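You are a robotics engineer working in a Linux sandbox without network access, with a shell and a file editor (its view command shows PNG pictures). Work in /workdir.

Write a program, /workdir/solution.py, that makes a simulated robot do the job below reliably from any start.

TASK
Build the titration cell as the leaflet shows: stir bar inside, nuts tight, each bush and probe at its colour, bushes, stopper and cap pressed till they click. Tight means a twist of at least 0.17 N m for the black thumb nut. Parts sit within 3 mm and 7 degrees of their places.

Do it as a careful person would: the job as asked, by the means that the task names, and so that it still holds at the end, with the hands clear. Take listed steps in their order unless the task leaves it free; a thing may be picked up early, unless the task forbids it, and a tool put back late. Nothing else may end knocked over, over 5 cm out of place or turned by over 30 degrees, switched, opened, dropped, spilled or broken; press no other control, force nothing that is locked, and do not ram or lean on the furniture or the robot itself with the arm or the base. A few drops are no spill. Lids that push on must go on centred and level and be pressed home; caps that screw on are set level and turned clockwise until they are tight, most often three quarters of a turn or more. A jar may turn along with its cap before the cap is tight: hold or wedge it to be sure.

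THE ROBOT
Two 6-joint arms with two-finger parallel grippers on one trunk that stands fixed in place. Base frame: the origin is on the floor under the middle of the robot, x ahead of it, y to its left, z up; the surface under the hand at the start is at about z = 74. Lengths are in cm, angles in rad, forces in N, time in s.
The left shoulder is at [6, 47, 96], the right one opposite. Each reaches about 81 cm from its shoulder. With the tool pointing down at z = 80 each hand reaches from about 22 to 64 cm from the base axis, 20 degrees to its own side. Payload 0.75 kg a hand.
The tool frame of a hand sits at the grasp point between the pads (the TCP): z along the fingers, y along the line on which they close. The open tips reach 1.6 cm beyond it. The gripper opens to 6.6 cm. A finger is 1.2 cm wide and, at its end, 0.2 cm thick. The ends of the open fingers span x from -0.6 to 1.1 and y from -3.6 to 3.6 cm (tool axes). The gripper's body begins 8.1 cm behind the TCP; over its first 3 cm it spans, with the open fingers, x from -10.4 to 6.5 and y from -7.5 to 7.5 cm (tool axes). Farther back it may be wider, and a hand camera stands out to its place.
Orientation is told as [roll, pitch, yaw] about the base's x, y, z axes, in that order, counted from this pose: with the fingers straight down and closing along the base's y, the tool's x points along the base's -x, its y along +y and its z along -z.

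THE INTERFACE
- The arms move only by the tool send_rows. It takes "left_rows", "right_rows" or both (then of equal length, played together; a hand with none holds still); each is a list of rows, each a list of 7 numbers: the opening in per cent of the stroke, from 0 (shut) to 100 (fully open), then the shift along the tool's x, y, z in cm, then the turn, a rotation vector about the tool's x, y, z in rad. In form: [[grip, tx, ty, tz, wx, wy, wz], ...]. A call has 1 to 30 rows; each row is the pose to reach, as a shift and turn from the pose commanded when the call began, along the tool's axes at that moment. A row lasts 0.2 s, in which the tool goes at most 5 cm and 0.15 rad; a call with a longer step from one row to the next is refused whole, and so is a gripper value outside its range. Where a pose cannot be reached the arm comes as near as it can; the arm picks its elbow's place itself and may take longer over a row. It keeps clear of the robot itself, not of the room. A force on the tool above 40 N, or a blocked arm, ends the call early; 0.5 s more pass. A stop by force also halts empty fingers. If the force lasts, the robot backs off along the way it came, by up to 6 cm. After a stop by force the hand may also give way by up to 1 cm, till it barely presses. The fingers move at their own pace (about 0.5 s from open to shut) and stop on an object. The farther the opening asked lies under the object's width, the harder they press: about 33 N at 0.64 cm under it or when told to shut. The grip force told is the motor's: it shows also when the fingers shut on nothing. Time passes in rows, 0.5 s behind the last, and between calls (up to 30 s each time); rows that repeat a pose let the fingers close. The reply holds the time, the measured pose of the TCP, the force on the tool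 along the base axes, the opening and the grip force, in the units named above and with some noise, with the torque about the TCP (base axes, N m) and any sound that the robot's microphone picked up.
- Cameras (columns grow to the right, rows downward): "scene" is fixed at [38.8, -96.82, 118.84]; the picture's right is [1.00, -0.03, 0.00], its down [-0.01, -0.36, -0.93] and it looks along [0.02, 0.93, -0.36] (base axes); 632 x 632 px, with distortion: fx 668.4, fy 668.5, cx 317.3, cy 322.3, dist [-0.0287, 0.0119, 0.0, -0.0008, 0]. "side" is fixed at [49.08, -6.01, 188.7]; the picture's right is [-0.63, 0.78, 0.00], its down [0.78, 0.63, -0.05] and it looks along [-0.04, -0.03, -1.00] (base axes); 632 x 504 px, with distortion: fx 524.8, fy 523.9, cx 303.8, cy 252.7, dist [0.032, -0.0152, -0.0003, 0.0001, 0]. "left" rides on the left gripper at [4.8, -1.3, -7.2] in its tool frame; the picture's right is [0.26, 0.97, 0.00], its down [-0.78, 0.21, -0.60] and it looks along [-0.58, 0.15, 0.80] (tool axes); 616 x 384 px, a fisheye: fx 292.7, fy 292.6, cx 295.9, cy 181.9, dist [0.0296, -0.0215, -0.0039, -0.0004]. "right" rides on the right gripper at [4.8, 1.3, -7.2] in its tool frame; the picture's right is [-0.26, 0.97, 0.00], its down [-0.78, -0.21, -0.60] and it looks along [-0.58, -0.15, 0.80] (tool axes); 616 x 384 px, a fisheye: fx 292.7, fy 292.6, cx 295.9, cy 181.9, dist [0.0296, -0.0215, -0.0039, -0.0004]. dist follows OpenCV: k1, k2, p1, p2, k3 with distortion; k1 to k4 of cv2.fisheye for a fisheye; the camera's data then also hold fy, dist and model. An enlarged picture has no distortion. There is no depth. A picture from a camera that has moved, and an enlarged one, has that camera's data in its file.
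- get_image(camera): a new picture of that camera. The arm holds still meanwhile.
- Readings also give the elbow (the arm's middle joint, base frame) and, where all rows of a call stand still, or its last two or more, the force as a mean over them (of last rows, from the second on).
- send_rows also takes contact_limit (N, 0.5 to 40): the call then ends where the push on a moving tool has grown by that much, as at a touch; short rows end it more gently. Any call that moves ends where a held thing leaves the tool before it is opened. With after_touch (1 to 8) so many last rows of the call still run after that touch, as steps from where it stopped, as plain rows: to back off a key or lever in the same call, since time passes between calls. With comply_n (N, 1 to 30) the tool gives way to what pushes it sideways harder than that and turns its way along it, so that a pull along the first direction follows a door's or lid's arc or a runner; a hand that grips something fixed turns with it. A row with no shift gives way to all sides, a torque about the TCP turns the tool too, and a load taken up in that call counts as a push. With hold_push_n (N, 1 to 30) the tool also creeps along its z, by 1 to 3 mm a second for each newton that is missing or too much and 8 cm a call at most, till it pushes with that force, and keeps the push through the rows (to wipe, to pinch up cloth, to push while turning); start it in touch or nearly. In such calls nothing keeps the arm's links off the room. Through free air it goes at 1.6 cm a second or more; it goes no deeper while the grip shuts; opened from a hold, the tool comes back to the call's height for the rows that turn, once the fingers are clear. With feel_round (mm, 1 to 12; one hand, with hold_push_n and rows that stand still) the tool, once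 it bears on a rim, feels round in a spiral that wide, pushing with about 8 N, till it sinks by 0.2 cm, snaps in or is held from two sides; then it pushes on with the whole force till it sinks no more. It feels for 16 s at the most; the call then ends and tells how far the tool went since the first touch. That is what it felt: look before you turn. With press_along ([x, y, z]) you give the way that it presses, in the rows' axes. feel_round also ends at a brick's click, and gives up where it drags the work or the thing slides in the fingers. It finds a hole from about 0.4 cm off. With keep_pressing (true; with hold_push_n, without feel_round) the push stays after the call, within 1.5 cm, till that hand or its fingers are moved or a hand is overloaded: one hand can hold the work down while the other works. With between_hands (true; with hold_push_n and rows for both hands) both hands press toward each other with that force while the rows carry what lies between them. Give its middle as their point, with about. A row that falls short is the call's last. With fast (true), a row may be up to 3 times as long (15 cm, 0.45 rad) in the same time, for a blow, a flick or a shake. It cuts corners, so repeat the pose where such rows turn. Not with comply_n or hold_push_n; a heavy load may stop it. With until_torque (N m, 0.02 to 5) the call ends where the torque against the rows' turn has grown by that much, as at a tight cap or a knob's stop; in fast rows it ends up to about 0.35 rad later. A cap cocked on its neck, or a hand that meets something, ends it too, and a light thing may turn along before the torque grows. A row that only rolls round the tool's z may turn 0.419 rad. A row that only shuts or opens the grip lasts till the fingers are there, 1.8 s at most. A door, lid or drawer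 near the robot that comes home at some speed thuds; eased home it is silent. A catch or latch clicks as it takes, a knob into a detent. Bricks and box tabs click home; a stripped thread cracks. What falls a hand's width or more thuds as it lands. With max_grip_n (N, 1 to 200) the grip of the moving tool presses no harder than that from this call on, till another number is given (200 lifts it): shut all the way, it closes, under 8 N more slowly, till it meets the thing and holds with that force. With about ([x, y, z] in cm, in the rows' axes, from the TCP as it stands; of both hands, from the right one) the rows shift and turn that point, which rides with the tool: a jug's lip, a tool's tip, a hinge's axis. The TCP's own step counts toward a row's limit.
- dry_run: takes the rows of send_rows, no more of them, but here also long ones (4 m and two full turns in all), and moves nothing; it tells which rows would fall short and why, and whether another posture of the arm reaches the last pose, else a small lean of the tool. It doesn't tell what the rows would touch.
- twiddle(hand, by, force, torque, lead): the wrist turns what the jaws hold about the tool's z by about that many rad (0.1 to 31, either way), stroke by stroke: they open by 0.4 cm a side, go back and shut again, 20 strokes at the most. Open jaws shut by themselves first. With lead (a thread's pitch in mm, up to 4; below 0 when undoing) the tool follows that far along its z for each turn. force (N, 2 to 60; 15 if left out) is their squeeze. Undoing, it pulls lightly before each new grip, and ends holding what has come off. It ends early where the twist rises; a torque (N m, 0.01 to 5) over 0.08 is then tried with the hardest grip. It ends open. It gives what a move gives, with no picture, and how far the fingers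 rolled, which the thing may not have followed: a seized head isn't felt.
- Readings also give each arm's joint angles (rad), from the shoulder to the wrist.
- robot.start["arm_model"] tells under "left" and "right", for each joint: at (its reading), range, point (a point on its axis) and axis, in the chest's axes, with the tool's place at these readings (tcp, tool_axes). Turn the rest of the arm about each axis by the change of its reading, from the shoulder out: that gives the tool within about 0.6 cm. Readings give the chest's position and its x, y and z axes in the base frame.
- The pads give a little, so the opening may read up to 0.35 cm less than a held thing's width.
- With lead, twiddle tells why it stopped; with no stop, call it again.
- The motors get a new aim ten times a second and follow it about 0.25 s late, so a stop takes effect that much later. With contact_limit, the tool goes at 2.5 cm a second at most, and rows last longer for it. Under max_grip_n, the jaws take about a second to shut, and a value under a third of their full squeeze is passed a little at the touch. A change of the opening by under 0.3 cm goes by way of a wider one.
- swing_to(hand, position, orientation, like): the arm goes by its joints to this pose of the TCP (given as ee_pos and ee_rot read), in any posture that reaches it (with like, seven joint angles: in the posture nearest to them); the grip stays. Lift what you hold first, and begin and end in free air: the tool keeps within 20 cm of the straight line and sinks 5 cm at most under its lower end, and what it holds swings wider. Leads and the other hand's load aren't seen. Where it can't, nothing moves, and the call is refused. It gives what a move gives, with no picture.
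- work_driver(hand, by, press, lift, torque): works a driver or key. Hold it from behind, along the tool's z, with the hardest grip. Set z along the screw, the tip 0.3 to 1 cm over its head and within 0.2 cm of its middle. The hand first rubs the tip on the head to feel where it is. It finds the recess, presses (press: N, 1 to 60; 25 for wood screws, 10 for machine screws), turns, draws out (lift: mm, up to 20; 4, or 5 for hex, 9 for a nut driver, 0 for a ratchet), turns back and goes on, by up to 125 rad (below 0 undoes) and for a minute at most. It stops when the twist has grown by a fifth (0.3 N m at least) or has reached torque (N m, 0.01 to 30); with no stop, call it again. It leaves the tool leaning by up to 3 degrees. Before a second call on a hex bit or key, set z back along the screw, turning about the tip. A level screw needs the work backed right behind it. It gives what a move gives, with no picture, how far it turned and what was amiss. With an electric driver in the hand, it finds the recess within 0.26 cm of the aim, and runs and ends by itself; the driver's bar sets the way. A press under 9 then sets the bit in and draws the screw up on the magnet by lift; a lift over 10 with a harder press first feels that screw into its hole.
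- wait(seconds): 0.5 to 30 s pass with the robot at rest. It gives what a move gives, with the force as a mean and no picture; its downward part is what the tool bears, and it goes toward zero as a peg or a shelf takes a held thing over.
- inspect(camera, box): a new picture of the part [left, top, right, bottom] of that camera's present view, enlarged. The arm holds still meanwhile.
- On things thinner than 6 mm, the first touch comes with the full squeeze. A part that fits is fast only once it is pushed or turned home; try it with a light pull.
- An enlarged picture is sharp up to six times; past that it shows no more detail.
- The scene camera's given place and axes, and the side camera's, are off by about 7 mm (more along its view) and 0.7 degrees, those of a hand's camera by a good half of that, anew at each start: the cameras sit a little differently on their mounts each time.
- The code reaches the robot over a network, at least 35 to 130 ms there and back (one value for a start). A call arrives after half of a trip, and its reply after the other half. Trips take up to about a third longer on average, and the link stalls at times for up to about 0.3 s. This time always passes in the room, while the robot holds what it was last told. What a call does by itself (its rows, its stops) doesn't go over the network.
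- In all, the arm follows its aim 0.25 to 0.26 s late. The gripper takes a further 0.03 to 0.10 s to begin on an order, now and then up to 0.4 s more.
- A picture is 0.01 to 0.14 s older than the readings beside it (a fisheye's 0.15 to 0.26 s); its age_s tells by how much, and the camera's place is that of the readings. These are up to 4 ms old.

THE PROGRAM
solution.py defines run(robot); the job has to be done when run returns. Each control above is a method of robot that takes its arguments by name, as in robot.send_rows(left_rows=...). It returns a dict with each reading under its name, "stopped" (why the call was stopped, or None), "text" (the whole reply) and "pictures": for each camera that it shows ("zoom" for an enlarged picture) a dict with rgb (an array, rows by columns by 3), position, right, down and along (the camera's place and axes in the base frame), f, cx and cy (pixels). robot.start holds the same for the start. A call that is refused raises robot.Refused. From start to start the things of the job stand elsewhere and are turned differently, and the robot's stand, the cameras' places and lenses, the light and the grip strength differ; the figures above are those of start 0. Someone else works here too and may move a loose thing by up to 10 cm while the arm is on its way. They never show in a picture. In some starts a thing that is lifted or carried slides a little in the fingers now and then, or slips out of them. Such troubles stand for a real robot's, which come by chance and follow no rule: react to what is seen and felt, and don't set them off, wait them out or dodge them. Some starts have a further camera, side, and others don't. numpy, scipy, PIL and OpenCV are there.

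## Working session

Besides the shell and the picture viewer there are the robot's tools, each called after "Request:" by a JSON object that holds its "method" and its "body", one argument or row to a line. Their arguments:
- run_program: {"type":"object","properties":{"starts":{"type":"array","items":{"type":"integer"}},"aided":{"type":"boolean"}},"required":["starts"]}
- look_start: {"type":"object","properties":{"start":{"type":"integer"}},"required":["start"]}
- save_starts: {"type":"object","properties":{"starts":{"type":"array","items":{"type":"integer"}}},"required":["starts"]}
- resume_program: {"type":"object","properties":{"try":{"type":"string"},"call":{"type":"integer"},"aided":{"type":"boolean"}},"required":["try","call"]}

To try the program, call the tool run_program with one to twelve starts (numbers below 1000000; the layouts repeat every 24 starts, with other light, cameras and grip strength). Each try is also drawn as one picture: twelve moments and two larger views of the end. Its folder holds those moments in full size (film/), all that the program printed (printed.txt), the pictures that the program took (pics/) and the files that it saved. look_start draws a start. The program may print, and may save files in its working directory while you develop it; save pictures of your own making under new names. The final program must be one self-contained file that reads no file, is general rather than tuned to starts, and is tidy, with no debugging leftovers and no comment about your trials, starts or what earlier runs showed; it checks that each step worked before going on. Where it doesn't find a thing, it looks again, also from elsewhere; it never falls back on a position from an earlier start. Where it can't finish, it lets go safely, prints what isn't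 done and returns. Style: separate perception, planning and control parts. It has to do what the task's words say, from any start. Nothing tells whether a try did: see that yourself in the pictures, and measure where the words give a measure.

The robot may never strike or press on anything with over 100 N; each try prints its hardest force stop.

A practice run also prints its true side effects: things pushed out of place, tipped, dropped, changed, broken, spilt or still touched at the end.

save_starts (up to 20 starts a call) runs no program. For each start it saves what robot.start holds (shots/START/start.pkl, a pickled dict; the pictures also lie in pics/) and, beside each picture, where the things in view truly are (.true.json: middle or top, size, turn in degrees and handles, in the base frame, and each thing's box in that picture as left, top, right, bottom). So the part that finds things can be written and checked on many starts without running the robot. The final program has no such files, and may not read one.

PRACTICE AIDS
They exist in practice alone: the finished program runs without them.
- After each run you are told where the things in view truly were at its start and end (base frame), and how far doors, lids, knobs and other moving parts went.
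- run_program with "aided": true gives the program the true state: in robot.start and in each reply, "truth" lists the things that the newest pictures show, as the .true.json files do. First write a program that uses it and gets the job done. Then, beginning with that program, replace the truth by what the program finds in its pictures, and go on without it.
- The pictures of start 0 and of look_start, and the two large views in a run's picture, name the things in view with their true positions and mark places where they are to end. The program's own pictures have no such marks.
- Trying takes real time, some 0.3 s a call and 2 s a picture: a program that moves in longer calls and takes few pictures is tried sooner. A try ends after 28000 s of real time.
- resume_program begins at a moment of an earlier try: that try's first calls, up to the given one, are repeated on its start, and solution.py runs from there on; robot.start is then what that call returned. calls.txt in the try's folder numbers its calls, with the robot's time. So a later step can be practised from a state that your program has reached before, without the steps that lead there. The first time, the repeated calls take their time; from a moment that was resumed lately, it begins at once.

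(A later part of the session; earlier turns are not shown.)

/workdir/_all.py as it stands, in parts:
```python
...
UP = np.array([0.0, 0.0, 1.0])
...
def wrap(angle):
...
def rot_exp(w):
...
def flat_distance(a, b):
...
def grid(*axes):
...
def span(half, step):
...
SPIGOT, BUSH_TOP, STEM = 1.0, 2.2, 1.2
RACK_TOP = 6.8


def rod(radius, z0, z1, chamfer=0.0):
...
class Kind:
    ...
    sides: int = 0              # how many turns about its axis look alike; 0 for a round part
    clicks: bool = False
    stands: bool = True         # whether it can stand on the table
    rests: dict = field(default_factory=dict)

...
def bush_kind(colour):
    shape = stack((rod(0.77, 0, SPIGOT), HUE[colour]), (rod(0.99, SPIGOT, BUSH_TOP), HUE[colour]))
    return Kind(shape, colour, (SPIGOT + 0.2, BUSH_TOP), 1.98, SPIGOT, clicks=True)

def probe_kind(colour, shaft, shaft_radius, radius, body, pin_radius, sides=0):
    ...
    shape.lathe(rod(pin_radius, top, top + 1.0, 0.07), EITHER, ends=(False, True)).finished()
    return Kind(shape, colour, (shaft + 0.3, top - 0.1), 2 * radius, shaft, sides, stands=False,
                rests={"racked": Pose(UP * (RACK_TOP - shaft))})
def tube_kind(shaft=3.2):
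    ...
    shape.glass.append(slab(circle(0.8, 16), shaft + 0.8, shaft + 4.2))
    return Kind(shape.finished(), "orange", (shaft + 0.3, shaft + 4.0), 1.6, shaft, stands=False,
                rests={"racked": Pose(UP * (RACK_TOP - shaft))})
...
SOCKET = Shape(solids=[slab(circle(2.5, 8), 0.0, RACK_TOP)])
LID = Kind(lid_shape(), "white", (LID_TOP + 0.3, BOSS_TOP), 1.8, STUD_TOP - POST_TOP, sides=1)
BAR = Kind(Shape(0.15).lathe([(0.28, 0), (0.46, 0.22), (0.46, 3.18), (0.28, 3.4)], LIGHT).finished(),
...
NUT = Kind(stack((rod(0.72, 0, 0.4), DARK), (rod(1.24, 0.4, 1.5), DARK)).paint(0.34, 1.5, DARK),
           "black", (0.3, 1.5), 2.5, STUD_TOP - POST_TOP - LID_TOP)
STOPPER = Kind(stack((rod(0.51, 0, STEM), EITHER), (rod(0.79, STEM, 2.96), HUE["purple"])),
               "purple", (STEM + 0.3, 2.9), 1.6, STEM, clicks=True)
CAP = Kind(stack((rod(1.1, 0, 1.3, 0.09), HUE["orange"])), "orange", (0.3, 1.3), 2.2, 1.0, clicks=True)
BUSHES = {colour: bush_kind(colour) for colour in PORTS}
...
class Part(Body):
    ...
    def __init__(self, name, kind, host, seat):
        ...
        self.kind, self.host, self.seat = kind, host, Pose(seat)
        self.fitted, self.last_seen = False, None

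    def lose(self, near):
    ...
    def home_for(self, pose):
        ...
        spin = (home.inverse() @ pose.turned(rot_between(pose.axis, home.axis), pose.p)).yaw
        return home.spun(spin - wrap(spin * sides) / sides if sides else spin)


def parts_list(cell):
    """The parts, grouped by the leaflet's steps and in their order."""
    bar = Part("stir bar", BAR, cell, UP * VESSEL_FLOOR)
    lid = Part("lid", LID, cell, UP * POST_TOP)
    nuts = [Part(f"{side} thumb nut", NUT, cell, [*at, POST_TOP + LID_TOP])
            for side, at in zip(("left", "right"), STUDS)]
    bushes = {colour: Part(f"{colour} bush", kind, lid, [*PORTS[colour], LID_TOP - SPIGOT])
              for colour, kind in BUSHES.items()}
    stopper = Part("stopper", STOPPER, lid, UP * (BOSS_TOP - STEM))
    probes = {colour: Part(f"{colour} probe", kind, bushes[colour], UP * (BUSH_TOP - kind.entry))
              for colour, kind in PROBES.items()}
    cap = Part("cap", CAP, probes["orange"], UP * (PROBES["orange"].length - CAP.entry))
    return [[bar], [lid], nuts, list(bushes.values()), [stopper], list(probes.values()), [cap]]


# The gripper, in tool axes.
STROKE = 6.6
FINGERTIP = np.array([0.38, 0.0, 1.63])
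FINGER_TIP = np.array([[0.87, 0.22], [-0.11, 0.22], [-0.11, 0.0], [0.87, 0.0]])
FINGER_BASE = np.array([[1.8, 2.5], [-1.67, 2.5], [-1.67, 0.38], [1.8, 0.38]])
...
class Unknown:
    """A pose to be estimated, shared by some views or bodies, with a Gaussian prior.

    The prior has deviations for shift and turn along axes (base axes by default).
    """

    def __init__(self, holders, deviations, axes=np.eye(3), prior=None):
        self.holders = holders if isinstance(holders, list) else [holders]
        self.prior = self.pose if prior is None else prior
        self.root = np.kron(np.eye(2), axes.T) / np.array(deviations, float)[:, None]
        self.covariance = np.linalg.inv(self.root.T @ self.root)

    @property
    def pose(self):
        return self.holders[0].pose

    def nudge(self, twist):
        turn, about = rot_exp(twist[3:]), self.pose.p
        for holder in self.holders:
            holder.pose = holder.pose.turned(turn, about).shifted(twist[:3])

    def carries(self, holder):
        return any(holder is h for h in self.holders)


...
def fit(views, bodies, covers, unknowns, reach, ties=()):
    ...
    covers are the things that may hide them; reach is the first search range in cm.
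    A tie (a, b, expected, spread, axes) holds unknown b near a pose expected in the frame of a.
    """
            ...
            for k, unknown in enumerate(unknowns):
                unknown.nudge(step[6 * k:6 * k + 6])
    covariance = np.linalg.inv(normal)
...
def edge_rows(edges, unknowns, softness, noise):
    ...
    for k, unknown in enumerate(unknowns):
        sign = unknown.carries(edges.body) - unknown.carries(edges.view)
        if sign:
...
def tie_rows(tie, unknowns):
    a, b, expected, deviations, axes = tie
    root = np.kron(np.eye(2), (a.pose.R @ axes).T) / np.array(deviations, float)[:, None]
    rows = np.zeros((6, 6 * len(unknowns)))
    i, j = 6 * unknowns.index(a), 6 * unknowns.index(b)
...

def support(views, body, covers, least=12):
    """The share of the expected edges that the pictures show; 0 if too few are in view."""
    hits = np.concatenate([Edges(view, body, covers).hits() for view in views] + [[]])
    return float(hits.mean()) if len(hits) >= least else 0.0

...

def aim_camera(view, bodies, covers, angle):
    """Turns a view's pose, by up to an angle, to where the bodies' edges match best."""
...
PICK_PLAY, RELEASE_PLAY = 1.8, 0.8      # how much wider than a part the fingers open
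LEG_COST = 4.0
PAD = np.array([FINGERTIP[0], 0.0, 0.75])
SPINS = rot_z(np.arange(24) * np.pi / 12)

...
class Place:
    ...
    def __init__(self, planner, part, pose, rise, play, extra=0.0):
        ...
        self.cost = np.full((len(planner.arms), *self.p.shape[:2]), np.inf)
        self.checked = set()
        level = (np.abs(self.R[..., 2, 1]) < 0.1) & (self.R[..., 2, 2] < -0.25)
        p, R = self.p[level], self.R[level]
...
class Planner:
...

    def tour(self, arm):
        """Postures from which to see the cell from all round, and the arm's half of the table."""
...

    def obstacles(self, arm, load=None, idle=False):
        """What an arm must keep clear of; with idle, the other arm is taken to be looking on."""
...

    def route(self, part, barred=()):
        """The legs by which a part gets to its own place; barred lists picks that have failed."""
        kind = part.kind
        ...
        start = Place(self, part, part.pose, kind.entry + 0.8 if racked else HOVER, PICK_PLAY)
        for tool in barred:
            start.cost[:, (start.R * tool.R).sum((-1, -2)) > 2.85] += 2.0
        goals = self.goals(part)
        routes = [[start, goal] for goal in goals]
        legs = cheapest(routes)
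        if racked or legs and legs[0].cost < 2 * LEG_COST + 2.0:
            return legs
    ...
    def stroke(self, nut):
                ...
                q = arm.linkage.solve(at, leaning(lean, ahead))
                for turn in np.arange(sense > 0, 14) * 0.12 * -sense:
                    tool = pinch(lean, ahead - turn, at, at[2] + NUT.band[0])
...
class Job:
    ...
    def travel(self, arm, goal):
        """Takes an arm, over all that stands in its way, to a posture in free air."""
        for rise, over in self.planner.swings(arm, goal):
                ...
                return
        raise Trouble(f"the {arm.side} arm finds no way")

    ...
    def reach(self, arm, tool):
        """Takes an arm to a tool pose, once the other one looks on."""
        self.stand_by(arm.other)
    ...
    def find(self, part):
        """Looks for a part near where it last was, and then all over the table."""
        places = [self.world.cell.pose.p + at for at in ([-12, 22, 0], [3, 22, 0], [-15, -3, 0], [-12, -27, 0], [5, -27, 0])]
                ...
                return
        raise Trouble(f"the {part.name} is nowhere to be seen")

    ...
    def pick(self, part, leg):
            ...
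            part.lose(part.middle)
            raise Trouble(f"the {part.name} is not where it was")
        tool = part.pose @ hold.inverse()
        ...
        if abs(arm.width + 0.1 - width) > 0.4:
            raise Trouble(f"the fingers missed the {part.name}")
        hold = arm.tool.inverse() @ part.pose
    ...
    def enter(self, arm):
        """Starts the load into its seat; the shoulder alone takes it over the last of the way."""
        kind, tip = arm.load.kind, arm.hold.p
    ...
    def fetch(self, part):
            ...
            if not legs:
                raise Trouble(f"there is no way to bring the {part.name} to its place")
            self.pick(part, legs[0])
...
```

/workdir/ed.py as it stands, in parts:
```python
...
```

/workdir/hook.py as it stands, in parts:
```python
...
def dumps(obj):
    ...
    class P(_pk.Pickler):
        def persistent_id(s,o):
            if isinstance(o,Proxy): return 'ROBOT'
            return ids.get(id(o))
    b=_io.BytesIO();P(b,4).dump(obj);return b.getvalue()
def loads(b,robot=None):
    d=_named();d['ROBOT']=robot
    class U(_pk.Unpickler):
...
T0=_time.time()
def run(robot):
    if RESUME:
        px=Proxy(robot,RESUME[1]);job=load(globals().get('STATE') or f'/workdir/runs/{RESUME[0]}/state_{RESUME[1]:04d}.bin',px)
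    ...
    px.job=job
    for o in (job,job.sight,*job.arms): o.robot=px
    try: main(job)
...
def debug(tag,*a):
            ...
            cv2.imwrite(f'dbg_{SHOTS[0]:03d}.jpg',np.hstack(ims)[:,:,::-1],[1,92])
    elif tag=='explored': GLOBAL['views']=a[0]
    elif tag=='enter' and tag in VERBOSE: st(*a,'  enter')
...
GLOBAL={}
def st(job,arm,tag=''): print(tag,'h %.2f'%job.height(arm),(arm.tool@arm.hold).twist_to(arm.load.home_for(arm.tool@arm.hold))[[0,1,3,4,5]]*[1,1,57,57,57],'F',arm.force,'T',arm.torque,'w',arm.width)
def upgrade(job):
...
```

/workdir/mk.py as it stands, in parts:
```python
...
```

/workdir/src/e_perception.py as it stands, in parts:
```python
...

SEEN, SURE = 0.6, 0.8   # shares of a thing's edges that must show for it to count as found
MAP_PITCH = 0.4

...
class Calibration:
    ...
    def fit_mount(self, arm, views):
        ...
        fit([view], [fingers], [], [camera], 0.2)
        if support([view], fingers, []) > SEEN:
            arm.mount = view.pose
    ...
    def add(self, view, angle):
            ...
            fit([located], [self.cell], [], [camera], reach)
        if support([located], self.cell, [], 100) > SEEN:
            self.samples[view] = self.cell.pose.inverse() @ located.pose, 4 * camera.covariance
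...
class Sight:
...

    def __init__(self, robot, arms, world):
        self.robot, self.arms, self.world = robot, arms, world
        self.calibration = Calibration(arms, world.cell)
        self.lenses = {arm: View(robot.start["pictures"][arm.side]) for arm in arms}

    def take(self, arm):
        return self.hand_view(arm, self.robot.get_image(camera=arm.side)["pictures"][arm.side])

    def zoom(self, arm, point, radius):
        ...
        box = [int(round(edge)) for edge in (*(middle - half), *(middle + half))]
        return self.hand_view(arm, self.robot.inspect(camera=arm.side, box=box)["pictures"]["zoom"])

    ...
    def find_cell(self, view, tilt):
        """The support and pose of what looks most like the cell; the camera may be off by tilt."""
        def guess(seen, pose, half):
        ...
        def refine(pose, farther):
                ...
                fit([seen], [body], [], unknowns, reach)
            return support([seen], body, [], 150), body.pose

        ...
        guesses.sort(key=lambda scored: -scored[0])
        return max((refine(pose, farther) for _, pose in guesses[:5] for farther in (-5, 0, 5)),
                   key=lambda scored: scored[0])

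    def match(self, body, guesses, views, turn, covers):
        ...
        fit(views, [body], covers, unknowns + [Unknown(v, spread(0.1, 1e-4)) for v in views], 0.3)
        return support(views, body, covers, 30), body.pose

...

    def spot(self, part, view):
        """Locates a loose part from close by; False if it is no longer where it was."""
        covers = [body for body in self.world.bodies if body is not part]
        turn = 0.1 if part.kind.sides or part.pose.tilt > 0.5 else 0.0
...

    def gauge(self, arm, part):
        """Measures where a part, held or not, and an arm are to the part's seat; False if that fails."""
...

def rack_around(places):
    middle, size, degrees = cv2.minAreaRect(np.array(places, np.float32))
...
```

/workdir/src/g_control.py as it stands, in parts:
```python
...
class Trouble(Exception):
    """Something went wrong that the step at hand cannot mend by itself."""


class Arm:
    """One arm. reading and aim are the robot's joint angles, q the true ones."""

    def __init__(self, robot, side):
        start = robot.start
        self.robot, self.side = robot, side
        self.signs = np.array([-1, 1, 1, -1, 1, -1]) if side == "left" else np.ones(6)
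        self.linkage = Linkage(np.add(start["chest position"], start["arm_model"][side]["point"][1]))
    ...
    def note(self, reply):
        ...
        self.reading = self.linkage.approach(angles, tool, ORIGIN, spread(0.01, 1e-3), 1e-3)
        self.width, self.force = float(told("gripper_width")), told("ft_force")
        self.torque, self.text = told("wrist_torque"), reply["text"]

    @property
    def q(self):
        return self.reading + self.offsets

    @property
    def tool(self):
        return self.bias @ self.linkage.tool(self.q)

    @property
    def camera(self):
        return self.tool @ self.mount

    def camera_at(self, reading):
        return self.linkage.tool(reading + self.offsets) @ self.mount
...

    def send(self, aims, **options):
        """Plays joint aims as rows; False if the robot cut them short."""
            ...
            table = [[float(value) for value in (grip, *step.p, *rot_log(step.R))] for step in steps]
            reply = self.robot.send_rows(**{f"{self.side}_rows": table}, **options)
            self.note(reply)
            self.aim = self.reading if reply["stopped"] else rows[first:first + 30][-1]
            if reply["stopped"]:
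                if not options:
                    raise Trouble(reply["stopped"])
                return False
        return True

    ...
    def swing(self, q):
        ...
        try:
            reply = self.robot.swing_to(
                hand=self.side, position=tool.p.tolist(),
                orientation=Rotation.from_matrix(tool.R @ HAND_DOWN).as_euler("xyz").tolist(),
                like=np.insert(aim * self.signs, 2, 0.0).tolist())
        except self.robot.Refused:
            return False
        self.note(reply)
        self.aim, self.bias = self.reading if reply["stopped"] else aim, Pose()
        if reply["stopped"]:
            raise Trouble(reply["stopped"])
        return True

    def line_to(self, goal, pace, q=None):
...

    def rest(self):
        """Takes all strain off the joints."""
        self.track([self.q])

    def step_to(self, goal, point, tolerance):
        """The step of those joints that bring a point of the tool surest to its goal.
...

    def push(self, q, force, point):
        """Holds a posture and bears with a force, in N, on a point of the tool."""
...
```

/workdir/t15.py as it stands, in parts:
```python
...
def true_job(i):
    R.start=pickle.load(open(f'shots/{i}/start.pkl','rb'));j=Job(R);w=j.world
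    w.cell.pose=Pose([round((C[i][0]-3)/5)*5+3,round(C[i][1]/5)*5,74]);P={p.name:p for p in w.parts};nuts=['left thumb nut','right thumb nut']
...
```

View /workdir/v/a.png

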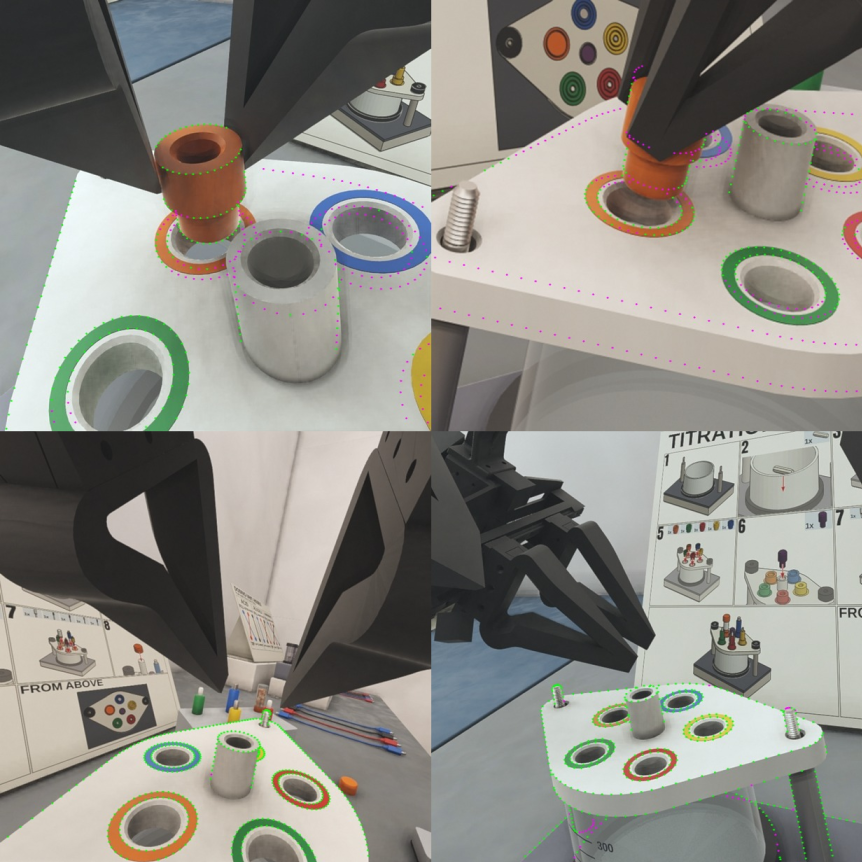

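```bash
cd /workdir; export OMP_NUM_THREADS=1; cp -r src bak/src_c5a; python3 - <<'E'
from ed import sub
# things
sub('b',"""    clicks: bool = False
""","""    clicks: bool = False
    thread: float = 0.0         # the last stretch of that way, which has to be screwed down
""")
sub('b',"(SPIGOT + 0.2, BUSH_TOP)","(SPIGOT + 0.55, BUSH_TOP)")
sub('b',"(STEM + 0.3, 2.9)","(STEM + 0.7, 2.9)")
sub('b',"(LID_TOP + 0.3, BOSS_TOP)","(LID_TOP + 0.5, BOSS_TOP)")
sub('b',""""black", (0.3, 1.5), 2.5, STUD_TOP - POST_TOP - LID_TOP)""",""""black", (0.5, 1.5), 2.5, STUD_TOP - POST_TOP - LID_TOP, thread=0.62)""")
sub('b',""""orange", (0.3, 1.3), 2.2""",""""orange", (0.45, 1.3), 2.2""")
sub('b',"(shaft + 0.3, top - 0.1)","(shaft + 0.6, top - 0.1)")
sub('b',"(shaft + 0.3, shaft + 4.0)","(shaft + 0.6, shaft + 4.0)")
sub('b',"RACK_TOP = 6.8\n","RACK_TOP = 6.8\nTHREAD_PITCH = 0.1\n")
sub('b',"""        return home.spun(spin - wrap(spin * sides) / sides if sides else spin)
""","""        return home.spun(spin - wrap(spin * sides) / sides if sides else spin)

    def height_of(self, pose):
        \"\"\"How far over its seat it is at a pose.\"\"\"
        return self.home.inverse()(pose.p)[2]

    @property
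    def is_started(self):
        \"\"\"Whether it stands in the mouth of its seat, or deeper.\"\"\"
        local = self.home.inverse() @ self.pose
        mouth = local(UP * (self.kind.entry - local.p[2]))
        return (local.p[2] < self.kind.entry - 0.1 and local.tilt < 0.2
                and np.hypot(*mouth[:2]) < 0.3)

    @property
    def is_down(self):
        \"\"\"Whether it sits as deep in its seat as pushing takes it.\"\"\"
        corners = self.shape.hull.corners
        rise = (self.home.inverse() @ self.pose)(corners)[:, 2] - corners[:, 2]
        return self.is_started and rise.max() < self.kind.thread + 0.18
""")
# vision
sub('d',"""def aim_camera(""","""def sweep(views, body, covers, ways, size, about):
    \"\"\"Moves a body by up to size along each of three twists, to where its edges match best.\"\"\"
    twists = grid(*[span(size, size / 5)] * 3) @ ways
    twist, _ = best_move(views, [body], covers, twists, about, size / 5)
    body.pose = body.pose.turned(rot_exp(twist[3:]), about).shifted(twist[:3])


def aim_camera(""")
sub('d',"""def support(views, body, covers, least=12):
    \"\"\"The share of the expected edges that the pictures show; 0 if too few are in view.\"\"\"
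    hits = np.concatenate([Edges(view, body, covers).hits() for view in views] + [[]])
""","""def support(views, bodies, covers, least=12):
    \"\"\"The share of the expected edges that the pictures show; 0 if too few are in view.\"\"\"
    hits = np.concatenate([Edges(view, body, covers).hits()
                           for view, body in itertools.product(views, bodies)])
""")
sub('e',"support([view], fingers, [])","support([view], [fingers], [])")
sub('e',"support([located], self.cell, [], 100)","support([located], [self.cell], [], 100)")
sub('e',"support([seen], body, [], 150)","support([seen], [body], [], 150)")
sub('e',"support(views, body, covers, 30)","support(views, [body], covers, 30)")
s=open('src/e_perception.py').read()
a=s.index("    def gauge(self");b=s.index("def rack_around")
s=s[:a]+'''    def gauge(self, arm, part, size=0.9):
        """Measures where a part, held or not, and an arm are to the part's seat.

        The part may be off by size. Returns False if it or the seat fails to show.
        """
        held = arm.load is part
        body = part.at(arm.tool @ arm.hold if held else part.pose)
        own, _ = views = self.look_at_seat(arm, part, body.pose)
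        landmarks = self.landmarks(part)
        covers = [other for other in self.world.bodies if other is not part] + [body]
        cameras = [self.locate(view, landmarks, covers) for view in views]
        moves = np.diag([1.0] * 3 + [1 / max(part.shape.hull.radius, 2.5)] * 3)
        if held:
            expected = arm.mount.inverse() @ arm.hold
            body.pose, tool = own.pose @ expected, own.pose @ arm.mount.inverse()
            slides = moves[[0, 2, 4]] @ np.kron(np.eye(2), tool.R.T)
            sweep(views, body, covers, slides, size, tool(PAD))
            unknown = Unknown(body, spread(9.0, 1.0))
            ties = [(cameras[0], unknown, own.pose.inverse() @ body.pose, spread(0.3, 0.06))]
        else:
            sweep(views, body, covers, moves[:3], size, body.middle)
            sweep(views, body, covers, moves[2:5], 0.5, body.middle)
            unknown, ties = Unknown(body, spread(0.5, 0.05)), []
        sweep(views, body, covers, moves[:3], 0.25, body.middle)
        for reach in (0.3, 0.08):
            fit(views, [body, *landmarks], covers, [*cameras, unknown], reach, ties)
        shares = [support(views, bodies, covers) for bodies in ([body], landmarks)]
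        debug("gauge", part.name, shares, views, [body, *landmarks], covers)
        if min(shares) < GAUGED:
            return size < 1.0 and self.gauge(arm, part, 2 * size)
        arm.bias, part.pose = own.pose @ arm.camera_at(own.reading).inverse(), body.pose
        if held:
            arm.hold = arm.tool.inverse() @ body.pose
        return True


'''+s[b:]
s=s.replace("SEEN, SURE = 0.6, 0.8   # shares of a thing's edges that must show for it to count as found","GAUGED, SEEN, SURE = 0.5, 0.55, 0.8     # shares of a thing's edges that must show")
s=s.replace('self.robot.get_image(camera=arm.side)','self.link("get_image", camera=arm.side)').replace('self.robot.inspect(camera=arm.side, box=box)','self.link("inspect", camera=arm.side, box=box)')
s=s.replace("""    def __init__(self, robot, arms, world):
        self.robot, self.arms, self.world = robot, arms, world""","""    def __init__(self, link, arms, world):
        self.link, self.arms, self.world = link, arms, world""").replace('View(robot.start["pictures"][arm.side])','View(link.start["pictures"][arm.side])')
open('src/e_perception.py','w').write(s)
sub('d',"    A tie (a, b, expected, spread, axes) holds","    A tie (a, b, expected, deviations) holds")
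sub('d',"""    a, b, expected, deviations, axes = tie
    root = np.kron(np.eye(2), (a.pose.R @ axes).T) / np.array(deviations, float)[:, None]
""","""    a, b, expected, deviations = tie
    root = np.diag(1 / np.array(deviations, float))
""")
sub('d','''    """A pose to be estimated, shared by some views or bodies, with a Gaussian prior.

    The prior has deviations for shift and turn along axes (base axes by default).
    """

    def __init__(self, holders, deviations, axes=np.eye(3), prior=None):
        self.holders = holders if isinstance(holders, list) else [holders]
        self.prior = self.pose if prior is None else prior
        self.root = np.kron(np.eye(2), axes.T) / np.array(deviations, float)[:, None]
        self.covariance = np.linalg.inv(self.root.T @ self.root)

    @property
    def pose(self):
        return self.holders[0].pose

    def nudge(self, twist):
        turn, about = rot_exp(twist[3:]), self.pose.p
        for holder in self.holders:
            holder.pose = holder.pose.turned(turn, about).shifted(twist[:3])

    def carries(self, holder):
        return any(holder is h for h in self.holders)
''','''    """The pose of a view or body, to be estimated under a Gaussian prior along the base axes."""

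    def __init__(self, holder, deviations, prior=None):
        self.holder, self.prior = holder, prior or holder.pose
        self.root = np.diag(1 / np.array(deviations, float))
        self.covariance = np.diag(deviations) ** 2

    @property
    def pose(self):
        return self.holder.pose
''')
sub('d',"unknown.nudge(step[6 * k:6 * k + 6])","unknown.holder.pose = unknown.pose.nudged(step[6 * k:6 * k + 6])")
sub('d',"sign = unknown.carries(edges.body) - unknown.carries(edges.view)","sign = (unknown.holder is edges.body) - (unknown.holder is edges.view)")
# planning
sub('f',"""    @property
    def drop(self):
        return self.end.tool(self.ways[1])
""","""    @property
    def hold(self):
        \"\"\"The part's pose in the tool's frame.\"\"\"
        return self.pick.inverse() @ self.start.pose

    @property
    def goal(self):
        \"\"\"The part's pose at the end.\"\"\"
        return self.end.tool(self.ways[1]) @ self.hold
""")
sub('f',"PAD = np.array([FINGERTIP[0], 0.0, 0.75])\n","")
sub('b',"FINGER_TIP = ","PAD = np.array([FINGERTIP[0], 0.0, 0.75])\nFINGER_TIP = ")
# control
sub('g','''class Arm:
    """One arm. reading and aim are the robot's joint angles, q the true ones."""

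    def __init__(self, robot, side):
        start = robot.start
        self.robot, self.side = robot, side
''','''class Link:
    """Passes calls to the robot, and counts the latches that are heard to take and let go."""

    def __init__(self, robot):
        self.robot, self.start, self.latches = robot, robot.start, 0

    def __call__(self, control, **arguments):
        try:
            reply = getattr(self.robot, control)(**arguments)
        except self.robot.Refused as refusal:
            raise Refusal(str(refusal)) from refusal
        heard = str(reply.get("heard"))
        self.latches += heard.count("snap") + heard.count("click") - heard.count("pop")
        return reply


class Arm:
    """One arm. reading and aim are the robot's joint angles, q the true ones."""

    def __init__(self, link, side):
        start = link.start
        self.link, self.side = link, side
''')
sub('g','''mend by itself."""
''','''mend by itself."""


class Refusal(Trouble):
    """The robot would not do what it was asked."""
''')
sub('g',"""        self.width, self.force = float(told("gripper_width")), told("ft_force")
        self.torque, self.text = told("wrist_torque"), reply["text"]
""","""        self.width, self.torque = float(told("gripper_width")), told("wrist_torque")
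        self.force = told("ft_force")

    def holds(self, part):
        return abs(self.width + 0.1 - part.kind.width) < 0.4

    def take_up(self, reply, aim, may_stop=False):
        \"\"\"Notes the reply to a move toward an aim; False if the move was cut short.\"\"\"
        self.note(reply)
        self.aim = self.reading if reply["stopped"] else aim
        if self.load and not self.holds(self.load):
            raise Trouble(f"the {self.load.name} has slipped")
        if reply["stopped"] and not may_stop:
            raise Trouble(reply["stopped"])
        return not reply["stopped"]
""")
sub('g',"""            reply = self.robot.send_rows(**{f"{self.side}_rows": table}, **options)
            self.note(reply)
            self.aim = self.reading if reply["stopped"] else rows[first:first + 30][-1]
            if reply["stopped"]:
                if not options:
                    raise Trouble(reply["stopped"])
                return False
""","""            reply = self.link("send_rows", **{f"{self.side}_rows": table}, **options)
            if not self.take_up(reply, rows[first:first + 30][-1], may_stop):
                return False
""")
sub('g',"def send(self, aims, **options):","def send(self, aims, may_stop=False, **options):")
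sub('g',"""            reply = self.robot.swing_to(
                hand=self.side,""","""            reply = self.link(
                "swing_to", hand=self.side,""")
sub('g',"""        except self.robot.Refused:
            return False
        self.note(reply)
        self.aim, self.bias = self.reading if reply["stopped"] else aim, Pose()
        if reply["stopped"]:
            raise Trouble(reply["stopped"])
        return True
""","""        except Refusal:
            return False
        self.bias = Pose()
        return self.take_up(reply, aim)
""")
s=open('src/g_control.py').read()
a=s.index("    def push(self")
s=s[:a]+'''    def press(self, q, force):
        """Bears down through the load with a force, in N, without leaving a posture."""
        jacobian = self.linkage.jacobian(q, self.linkage.tool(q)(self.hold.p))
        torques = -jacobian[2] * force / 100
        aim = self.aim_for(q, np.sign(torques)) + torques / STIFFNESS
        self.send([(self.aim + aim) / 2, aim, aim])

    def open_to(self, width):
        self.opening = min(width, STROKE)
        self.send([self.aim])

    def shut(self, force=200.0):
        self.opening = 0.0
        self.send([self.aim], max_grip_n=force)
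'''
s=s.replace('''    def rest(self):
        """Takes all strain off the joints."""
        self.track([self.q])

''','')
open('src/g_control.py','w').write(s)
sub('hook.py',"for o in (job,job.sight,*job.arms): o.robot=px","job.robot=px\n    if not hasattr(job,'link'): job.link=Link(px)\n    job.link.robot=px\n    for o in (job.sight,*job.arms): o.link=job.link")
sub('hook.py',"    elif tag=='explored'","    elif tag=='say': print(*a)\n    elif tag=='snap': snap(*a)\n    elif tag=='st': st(*a)\n    elif tag=='explored'")
sub('hook.py',"'h %.2f'%job.height(arm)","'h %.2f'%arm.height")
sub('hook.py',"            if isinstance(o,Proxy): return 'ROBOT'","            if isinstance(o,Proxy): return 'ROBOT'\n            if isinstance(o,dict) and 'pictures' in o and not KEEP_RGB[0]: return 'NONE'")
sub('hook.py',"d['ROBOT']=robot","d['ROBOT']=robot;d['NONE']=None")
sub('g','''    def camera_at(''','''    @property
    def height(self):
        """How far the load is over its seat."""
        return self.load.height_of(self.tool @ self.hold)

    def over_seat(self, height):
        """The tool pose that holds the load a height over its seat."""
        home = self.load.home_for(self.tool @ self.hold)
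        return home.shifted(home.axis * height) @ self.hold.inverse()

    def camera_at(''')
E
cat > src/h_job.py <<'E'
# ======================================================================================
# The job
# ======================================================================================

ATTEMPTS = 7
PRESSING = (0.5, 3.0, 6.0, 10.0, 14.0)      # N
LIGHT_GRIP, FIRM_GRIP = 6.0, 30.0           # N, to run a nut down and to tighten it
SNUG, TIGHT = 0.05, 0.28                    # N m; the reading holds up to 0.1 of joint friction


class Job:
    """Builds the cell, part by part."""

    def __init__(self, robot):
        self.link = Link(robot)
        self.arms = [Arm(self.link, "left"), Arm(self.link, "right")]
        self.arms[0].other, self.arms[1].other = self.arms[::-1]
        self.world = World()
        self.sight = Sight(self.link, self.arms, self.world)
        self.planner = Planner(self.arms, self.world)
        self.leg = None         # the leg last begun
        self.latches_due = 0    # the count of latches once the part at hand is fast
        self.undone = {part.name: "is not in place" for part in self.world.parts}

    def run(self):
        try:
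            self.persist(self.explore)
            self.assemble()
        except Trouble as trouble:
            print(f"Giving up: {trouble}")
        self.withdraw()
        for name, fault in self.undone.items():
            print(f"Not done: the {name} {fault}")

    def assemble(self):
        for step in self.world.steps:
            for part in self.planner.in_order(step):
                if part.fitted:
                    continue
                self.latches_due = self.link.latches + part.kind.clicks
                self.persist(self.fit, part)
                if part.kind.thread:
                    self.undone[part.name] = "is not tight"
                    self.persist(self.tighten, part)
                if self.link.latches < self.latches_due:
                    self.undone[part.name] = "was not heard to click"
                else:
                    del self.undone[part.name]
                debug("snap", self, part.name)

    def persist(self, action, *arguments):
        """Does an action, and takes it up again from where things stand after each trouble."""
        for attempts_left in reversed(range(ATTEMPTS)):
            try:
                return action(*arguments)
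            except Trouble as trouble:
                debug("say", "TROUBLE", trouble)
                self.take_stock()
                if not attempts_left:
                    raise

    def take_stock(self):
        """Lets things come to rest, and notes what the hands have lost."""
        reply = self.link("wait", seconds=1.5)
        for arm in self.arms:
            arm.note(reply)
            if arm.load and not arm.holds(arm.load):
                arm.load.lose(arm.tool(PAD))
                arm.load = None
            elif not arm.load and arm.opening == 0.0:
                arm.open_to(arm.width + RELEASE_PLAY)

    def withdraw(self):
        """Puts back what a hand still holds, and takes both hands clear."""
        for arm in self.arms:
            try:
                if arm.load:
                    self.set_down(arm, self.leg.start.pose, self.leg.start.rise)
                if self.world.cell.pose:
                    self.stand_by(arm)
            except Trouble as trouble:
                print(f"The {arm.side} hand is not clear: {trouble}")

    # Getting about

    def travel(self, arm, goal):
        """Takes an arm, over all that stands in its way, to a posture in free air."""
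        for rise, over in self.planner.swings(arm, goal):
            if np.abs(rise - arm.q).max() > 0.01:
                arm.glide(arm.bias @ arm.linkage.tool(rise))
            if arm.swing(over):
                arm.glide(arm.linkage.tool(goal))
                return
        raise Trouble(f"the {arm.side} arm finds no way")

    def stand_by(self, arm):
        watching = self.planner.watching(arm)
        if np.linalg.norm(arm.tool.p - arm.linkage.tool(watching).p) > 2.0:
            self.travel(arm, watching)

    def reach(self, arm, tool):
        """Takes an arm to a tool pose, once the other one looks on."""
        self.stand_by(arm.other)
        self.travel(arm, arm.linkage.solve(tool.p, tool.R))

    # Looking

    def look_from(self, arm, postures):
        views = []
        for posture in postures:
            self.travel(arm, posture)
            if arm.opening < STROKE:
                arm.open_to(STROKE)
            views.append(self.sight.take(arm))
        return views

    def explore(self):
        """Finds the cell, calibrates both arms on it, and finds the parts."""
        self.find_cell()
        views = []
        for arm in self.arms:
            self.stand_by(arm.other)
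            own = self.look_from(arm, self.planner.tour(arm))
            self.sight.calibration.learn(arm, own)
            if self.sight.calibration.count(arm) < 3:
                raise Trouble(f"the {arm.side} hand's camera does not show the cell")
            views += own
        debug("explored", self, views)
        self.sight.survey([placed(view) for view in views])
        debug("snap", self, "survey")
        for part in self.world.parts:
            if part.pose is None:
                self.find(part)

    def find_cell(self):
        if self.sight.find_cell(self.sight.take_scene(), 0.012):
            return
        for arm in self.arms:
            if self.sight.find_cell(self.look_from(arm, [self.planner.overview(arm)])[0], 0.05):
                return
        raise Trouble("the cell is nowhere to be seen")

    def find(self, part):
        """Looks for a part near where it last was, and then all over the table."""
        for place in self.planner.haunts(part):
            arm = min(self.arms, key=lambda arm: flat_distance(arm.linkage.shoulder, place))
            self.stand_by(arm.other)
            views = self.look_from(arm, self.planner.round_trip(arm, place))
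            self.sight.search([part], views, place, (16.0, 16.0), upset=True)
            debug("found", self, part, views)
            if part.pose:
                return
        raise Trouble(f"the {part.name} is nowhere to be seen")

    def gauge(self, arm, part):
        if not self.sight.gauge(arm, part):
            if arm.load is not part and not part.fitted:
                part.lose(part.middle)
            raise Trouble(f"the {part.name} does not show at its seat")

    # Carrying

    def fit(self, part):
        """Brings a part to its own place, by way of other places if it has to."""
        for _ in range(4):
            if not any(arm.load for arm in self.arms):
                self.pick(part)
            leg = self.leg
            if not leg.end.is_last:
                self.set_down(leg.arm, leg.goal, leg.end.rise)
            elif part.kind is BAR:
                return self.lay_in(leg)
            else:
                return self.install(leg)
        raise Trouble(f"the {part.name} gets no nearer to its place")

    def pick(self, part):
        if part.pose is None:
            self.find(part)
        legs = self.planner.route(part)
        if not legs:
            place = part.middle
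            part.lose(place)
            raise Trouble(f"there is no way to bring the {part.name} to its place")
        leg = self.leg = legs[0]
        arm = leg.arm
        debug("say", "leg", part.name, [(l.arm.side, round(np.degrees(np.pi - l.pick.tilt)), round(l.cost, 1)) for l in legs])
        self.reach(arm, leg.pick.raised(HOVER))
        arm.open_to(part.kind.width + PICK_PLAY)
        if not self.sight.spot(arm, part):
            part.lose(part.middle)
            raise Trouble(f"the {part.name} is not where it was")
        part.tried.append(leg.pick)
        self.grasp(arm, part, leg.hold)
        part.tried.pop()
        arm.glide(arm.tool.raised(leg.start.rise))

    def grasp(self, arm, part, hold):
        """Comes down on a part from over it, and takes it in a given hold."""
        tool = part.pose @ hold.inverse()
        arm.glide(tool.raised(max(arm.tool.p[2] - tool.p[2] - 1.0, 1.0)), tool)
        arm.settle(tool, PAD, spread((0.13, 0.13, 0.15), 0.03))
        arm.shut()
        debug("grip", arm.width, hold.twist_to(arm.tool.inverse() @ part.pose))
        if not arm.holds(part):
            part.lose(part.middle)
            raise Trouble(f"the fingers missed the {part.name}")
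        hold = arm.tool.inverse() @ part.pose
        arm.load, arm.hold = part, hold.shifted(-hold(part.kind.mark) * [0, 1, 0])

    def release(self, arm, rise):
        """Lets go of the load without pulling at it, and rises."""
        part = arm.load
        arm.press(arm.q, PRESSING[0])
        part.pose, arm.load = arm.tool @ arm.hold, None
        arm.open_to(part.kind.width + RELEASE_PLAY)
        arm.glide(arm.tool.raised(rise))

    def set_down(self, arm, pose, rise, sink=0.2):
        part, tool = arm.load, pose @ arm.hold.inverse()
        self.reach(arm, tool.raised(rise))
        arm.glide(tool.raised(-sink), pace=1.0)
        self.release(arm, rise)
        part.pose = pose

    def lay_in(self, leg):
        """Lets the stir bar go low inside the vessel."""
        bar = leg.arm.load
        self.set_down(leg.arm, leg.goal, leg.end.rise, sink=0.0)
        bar.fitted = True

    # Fitting

    def install(self, leg):
        """Puts the held part into its seat, and presses on till it is seen and heard to be home."""
        arm, part = leg.arm, leg.arm.load
        self.reach(arm, (leg.goal @ arm.hold.inverse()).raised(part.kind.entry + 0.8))
        self.gauge(arm, part)
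        self.enter(arm)
        for attempts_left in reversed(range(3)):
            self.push_home(arm)
            self.release(arm, 2.5)
            self.gauge(arm, part)
            debug("say", "  at", part.home_for(part.pose).twist_to(part.pose)[:5], part.is_down, self.link.latches - self.latches_due)
            if part.is_down and (self.link.latches >= self.latches_due or not attempts_left):
                part.fitted = True
                part.pose = part.home_for(part.pose) if part.kind.clicks else part.pose
                return
            if not part.is_started or not attempts_left:
                raise Trouble(f"the {part.name} is not in its seat")
            self.grasp(arm, part, leg.hold)

    def enter(self, arm):
        """Starts the load into its seat; the shoulder alone takes it over the last of the way."""
        kind, tip = arm.load.kind, arm.hold.p
        mouth = arm.line_to(arm.over_seat(kind.entry), 9.0)[-1]
        lift = np.eye(6)[1] / arm.linkage.jacobian(mouth, arm.linkage.tool(mouth)(tip))[2, 1]
        poise = arm.bias @ arm.linkage.tool(mouth + 0.4 * lift)
        arm.glide(poise)
        arm.settle(poise, tip, spread((0.06, 0.06, 0.25), (0.02, 0.02, 0.008 if kind is LID else 0.1)), 6)
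        down = arm.q - lift * (arm.height - kind.entry + 0.2)
        arm.track([(arm.q + down) / 2, down])
        debug("enter", self, arm)
        for depth in (0.8, 1.4):
            arm.glide(arm.over_seat(kind.entry - depth), pace=0.3)
            debug("enter", self, arm)
            if arm.height < kind.entry - 0.35:
                return
        raise Trouble(f"the {arm.load.name} does not go into its seat")

    def push_home(self, arm):
        """Takes the load down its seat in stages, and presses harder till it is home."""
        floor = arm.load.kind.thread
        for height in np.arange(floor + 0.1, arm.height - 0.3, 1.6)[::-1]:
            arm.glide(arm.over_seat(height), pace=0.5)
            debug("enter", self, arm)
            if arm.height > height + 1.0:
                return
        seated = arm.line_to(arm.over_seat(floor), 9.0)[-1]
        for force in PRESSING:
            arm.press(seated, force)
            debug("enter", self, arm)
            if self.link.latches >= self.latches_due and (arm.load.kind.clicks or arm.height < floor + 0.1 or force > 5):
                return

    def tighten(self, nut):
        arm, tools = self.planner.stroke(nut)
        self.run_down(arm, nut, tools)
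        middle = len(tools) // 2
        tools = tools[max(middle - 6, 0):middle + 7]
        self.straddle(arm, nut, tools[0])
        arm.shut(FIRM_GRIP)
        twists = []
        for first in range(1, len(tools), 2):
            moved = arm.glide(*tools[first:first + 2], may_stop=True)
            twists.append(arm.torque[2])
            if not moved or sum(twist > TIGHT for twist in twists) > 1:
                break
        debug("say", "  twists", np.array(twists))
        arm.open_to(NUT.width + 1.0)
        arm.glide(arm.tool.raised(3.0))
        if max(twists) <= TIGHT:
            raise Trouble(f"the {nut.name} is not tight")
        nut.pose = nut.home

    def straddle(self, arm, nut, tool):
        """Lowers the open fingers round a nut; tool is their pose for when the nut is home."""
        self.reach(arm, tool.raised(3.0))
        arm.open_to(NUT.width + 1.0)
        self.gauge(arm, nut)
        height = max(nut.height_of(nut.pose), 0.0)
        arm.glide(tool.raised(height + 2.0), tool.raised(height))
        return height

    def run_down(self, arm, nut, tools):
        """Turns a nut with a light grip, stroke by stroke, till it is snug."""
        height = self.straddle(arm, nut, tools[0])
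        gain = THREAD_PITCH * STROKE_STEP * (len(tools) - 1) / (2 * np.pi)
        for left in np.arange(height, -0.1, -gain):
            poses = [tool.raised(max(left, 0.0)) for tool in tools]
            arm.shut(LIGHT_GRIP)
            turned = arm.glide(*poses[1:], may_stop=True, until_torque=SNUG)
            arm.open_to(NUT.width + 1.0)
            if not turned:
                break
            arm.glide(*poses[-2::-1])
        debug("say", "  run down", height, left, turned, arm.side, len(tools))
        nut.pose = nut.home.raised(max(left, 0.0))
        arm.glide(arm.tool.raised(3.0))


def run(robot):
    Job(robot).run()
E
python3 - <<'E'
from ed import sub
sub('b',"self.fitted, self.last_seen = False, None","self.fitted, self.last_seen = False, None\n        self.tried = []         # the tool poses in which the fingers have missed it")
sub('f',"def route(self, part, barred=()):\n        \"\"\"The legs by which a part gets to its own place; barred lists picks that have failed.\"\"\"","def route(self, part):\n        \"\"\"The legs by which a part gets to its own place.\"\"\"")
sub('f',"for tool in barred:","for tool in part.tried:")
sub('f',"np.arange(sense > 0, 14) * 0.12 * -sense","np.arange(sense > 0, 14) * STROKE_STEP * -sense")
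sub('f',"LEG_COST = 4.0\n","LEG_COST = 4.0\nSTROKE_STEP = 0.12         # rad between the tool poses that turn a nut\n")
sub('f',"        self.checked = set()\n","        self.checked, self.is_last = set(), False\n")
sub('f',"        goals = self.goals(part)\n","        goals = self.goals(part)\n        for goal in goals:\n            goal.is_last = True\n")
sub('f',"""    def tour(self, arm):""","""    def overview(self, arm):
        \"\"\"A posture from which the middle of the table shows.\"\"\"
        return self.viewing(arm, np.array([50.0, 0.0, TABLE]), 48.0, 0.7, 0.6)

    def tour(self, arm):""")
sub('f',"""    def obstacles(self""","""    def haunts(self, part):
        \"\"\"The places on the table round which to look for a part, the likeliest first.\"\"\"
        places = list(self.world.cell.pose.p + at_height(
            [[-12, 22], [3, 22], [-15, -3], [-12, -27], [5, -27]], 0.0))
        if part.last_seen is None:
            return places
        places.sort(key=lambda place: flat_distance(place, part.last_seen))
        return [np.array([*part.last_seen[:2], TABLE]), *places]

    def in_order(self, parts):
        \"\"\"The parts of a step, with the seats farthest from the rack's arm first.\"\"\"
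        shoulder = self.arms[1].linkage.shoulder
        return sorted(parts, key=lambda part: -flat_distance(part.home.p, shoulder))

    def obstacles(self""")
sub('e',"""        return max((refine(pose, farther) for _, pose in guesses[:5] for farther in (-5, 0, 5)),
                   key=lambda scored: scored[0])
""","""        share, pose = max((refine(pose, farther) for _, pose in guesses[:5] for farther in (-5, 0, 5)),
                          key=lambda scored: scored[0])
        debug("say", "cell", round(share, 2), pose.p)
        cell.pose = pose if share > CELL_SEEN else None
        return share > CELL_SEEN
""")
sub('e','"""The support and pose of what looks most like the cell; the camera may be off by tilt."""','"""Locates the cell in a view that may be off by tilt; False if it does not show."""')
sub('e',"MAP_PITCH = 0.4","CELL_SEEN = 0.45\nMAP_PITCH = 0.4")
sub('e',"    def take(self, arm):","    def take_scene(self):\n        return View(self.link(\"get_image\", camera=\"scene\")[\"pictures\"][\"scene\"])\n\n    def take(self, arm):")
sub('e',"""    def spot(self, part, view):
        \"\"\"Locates a loose part from close by; False if it is no longer where it was.\"\"\"
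""","""    def spot(self, arm, part):
        \"\"\"Locates a loose part from close by; False if it is no longer where it was.\"\"\"
        view = self.zoom(arm, part.middle, part.shape.hull.radius + 2.0)
""")
sub('hook.py',"GLOBAL['views']=a[0]","a[0].views=a[1];save('explore.bin',a[0]);a[0].views=None\n    elif tag=='found':\n        print('  found',a[1].name,a[1].pose and (a[1].middle,round(a[1].pose.tilt,2)));a[0].views=a[2];save(f'find_{a[0].robot.n:04d}.bin',a[0]);a[0].views=None")
sub('hook.py',"def run(robot):\n    if RESUME","def run(robot):\n    if RESUME")
sub('t15.py',"j=Job(R);","j=Job(R);")
E
cat > x/rest.py <<'E'
VERBOSE={'grip','enter'}
def main(job):
    upgrade(job);job.leg=None;job.undone={p.name:'x' for p in job.world.parts}
    for p in job.world.parts:
        p.tried=[]
        if 'nut' in p.name or 'bar' in p.name: p.fitted=True
    job.sight.landmarks=lambda part:[b for b in Sight.landmarks(job.sight,part) if 'nut' not in b.name]
    globals()['snap']=lambda *a:print('done',a[1],job.robot.n)
    job.assemble();job.withdraw();print(job.undone)
E
cat > t27.py <<'E'
from dev import *
import time
for i in range(0,24,1):
    s=pickle.load(open(f'shots/{i}/start.pkl','rb'))
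    class R: start=s
    j=Job(R);j.sight.find_cell(View(s['pictures']['scene']),0.012)
E
timeout 500 python3 t27.py | tr '\n' ' '
```

```text
cell 0.76 [48.72  0.61 74.  ] cell 0.79 [56.88 -5.45 74.  ] cell 0.76 [52.54 -4.89 74.  ] cell 0.79 [47.96 -4.9  74.  ] cell 0.94 [51.95 -5.76 74.  ] cell 0.79 [58.59  1.28 74.  ] cell 0.89 [48.1  -9.29 74.  ] cell 0.89 [49.23 -0.51 74.  ] cell 0.74 [ 46.8  -10.87  74.  ] cell 0.83 [53.45  0.15 74.  ] cell 0.85 [ 48.19 -11.59  74.  ] cell 0.84 [47.78 -9.91 74.  ] cell 0.86 [53.7   1.18 74.  ] cell 0.81 [48.51  0.26 74.  ] cell 0.89 [ 53.23 -10.83  74.  ] cell 0.62 [48.48  9.93 74.  ] cell 0.82 [ 53.19 -10.45  74.  ] cell 0.89 [46.47 -4.87 74.  ] cell 0.93 [42.61 -9.97 74.  ] cell 0.77 [ 46.65 -11.21  74.  ] cell 0.85 [52.03 -5.42 74.  ] cell 0.79 [46.51  0.45 74.  ] cell 0.47 [46.79  1.82 74.  ] cell 0.8 [43.93  0.18 74.  ] 
```

```bash
cd /workdir; export OMP_NUM_THREADS=1; python3 - <<'E'
from ed import sub
sub('e',"CELL_SEEN = 0.45","CELL_SEEN = 0.35")
E
cat > x/nonut.py <<'E'
VERBOSE={'grip','enter'}
def main(job):
    job.persist(job.explore)
    job.world.steps=[s for s in job.world.steps if s[0].kind is not NUT]
    try: job.assemble()
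    finally: job.withdraw();print(job.undone)
E
cat > x/full.py <<'E'
VERBOSE={'grip','enter'}
def main(job):
    job.run()
E
python3 mk.py x/nonut.py
```

```text
(no output)
```

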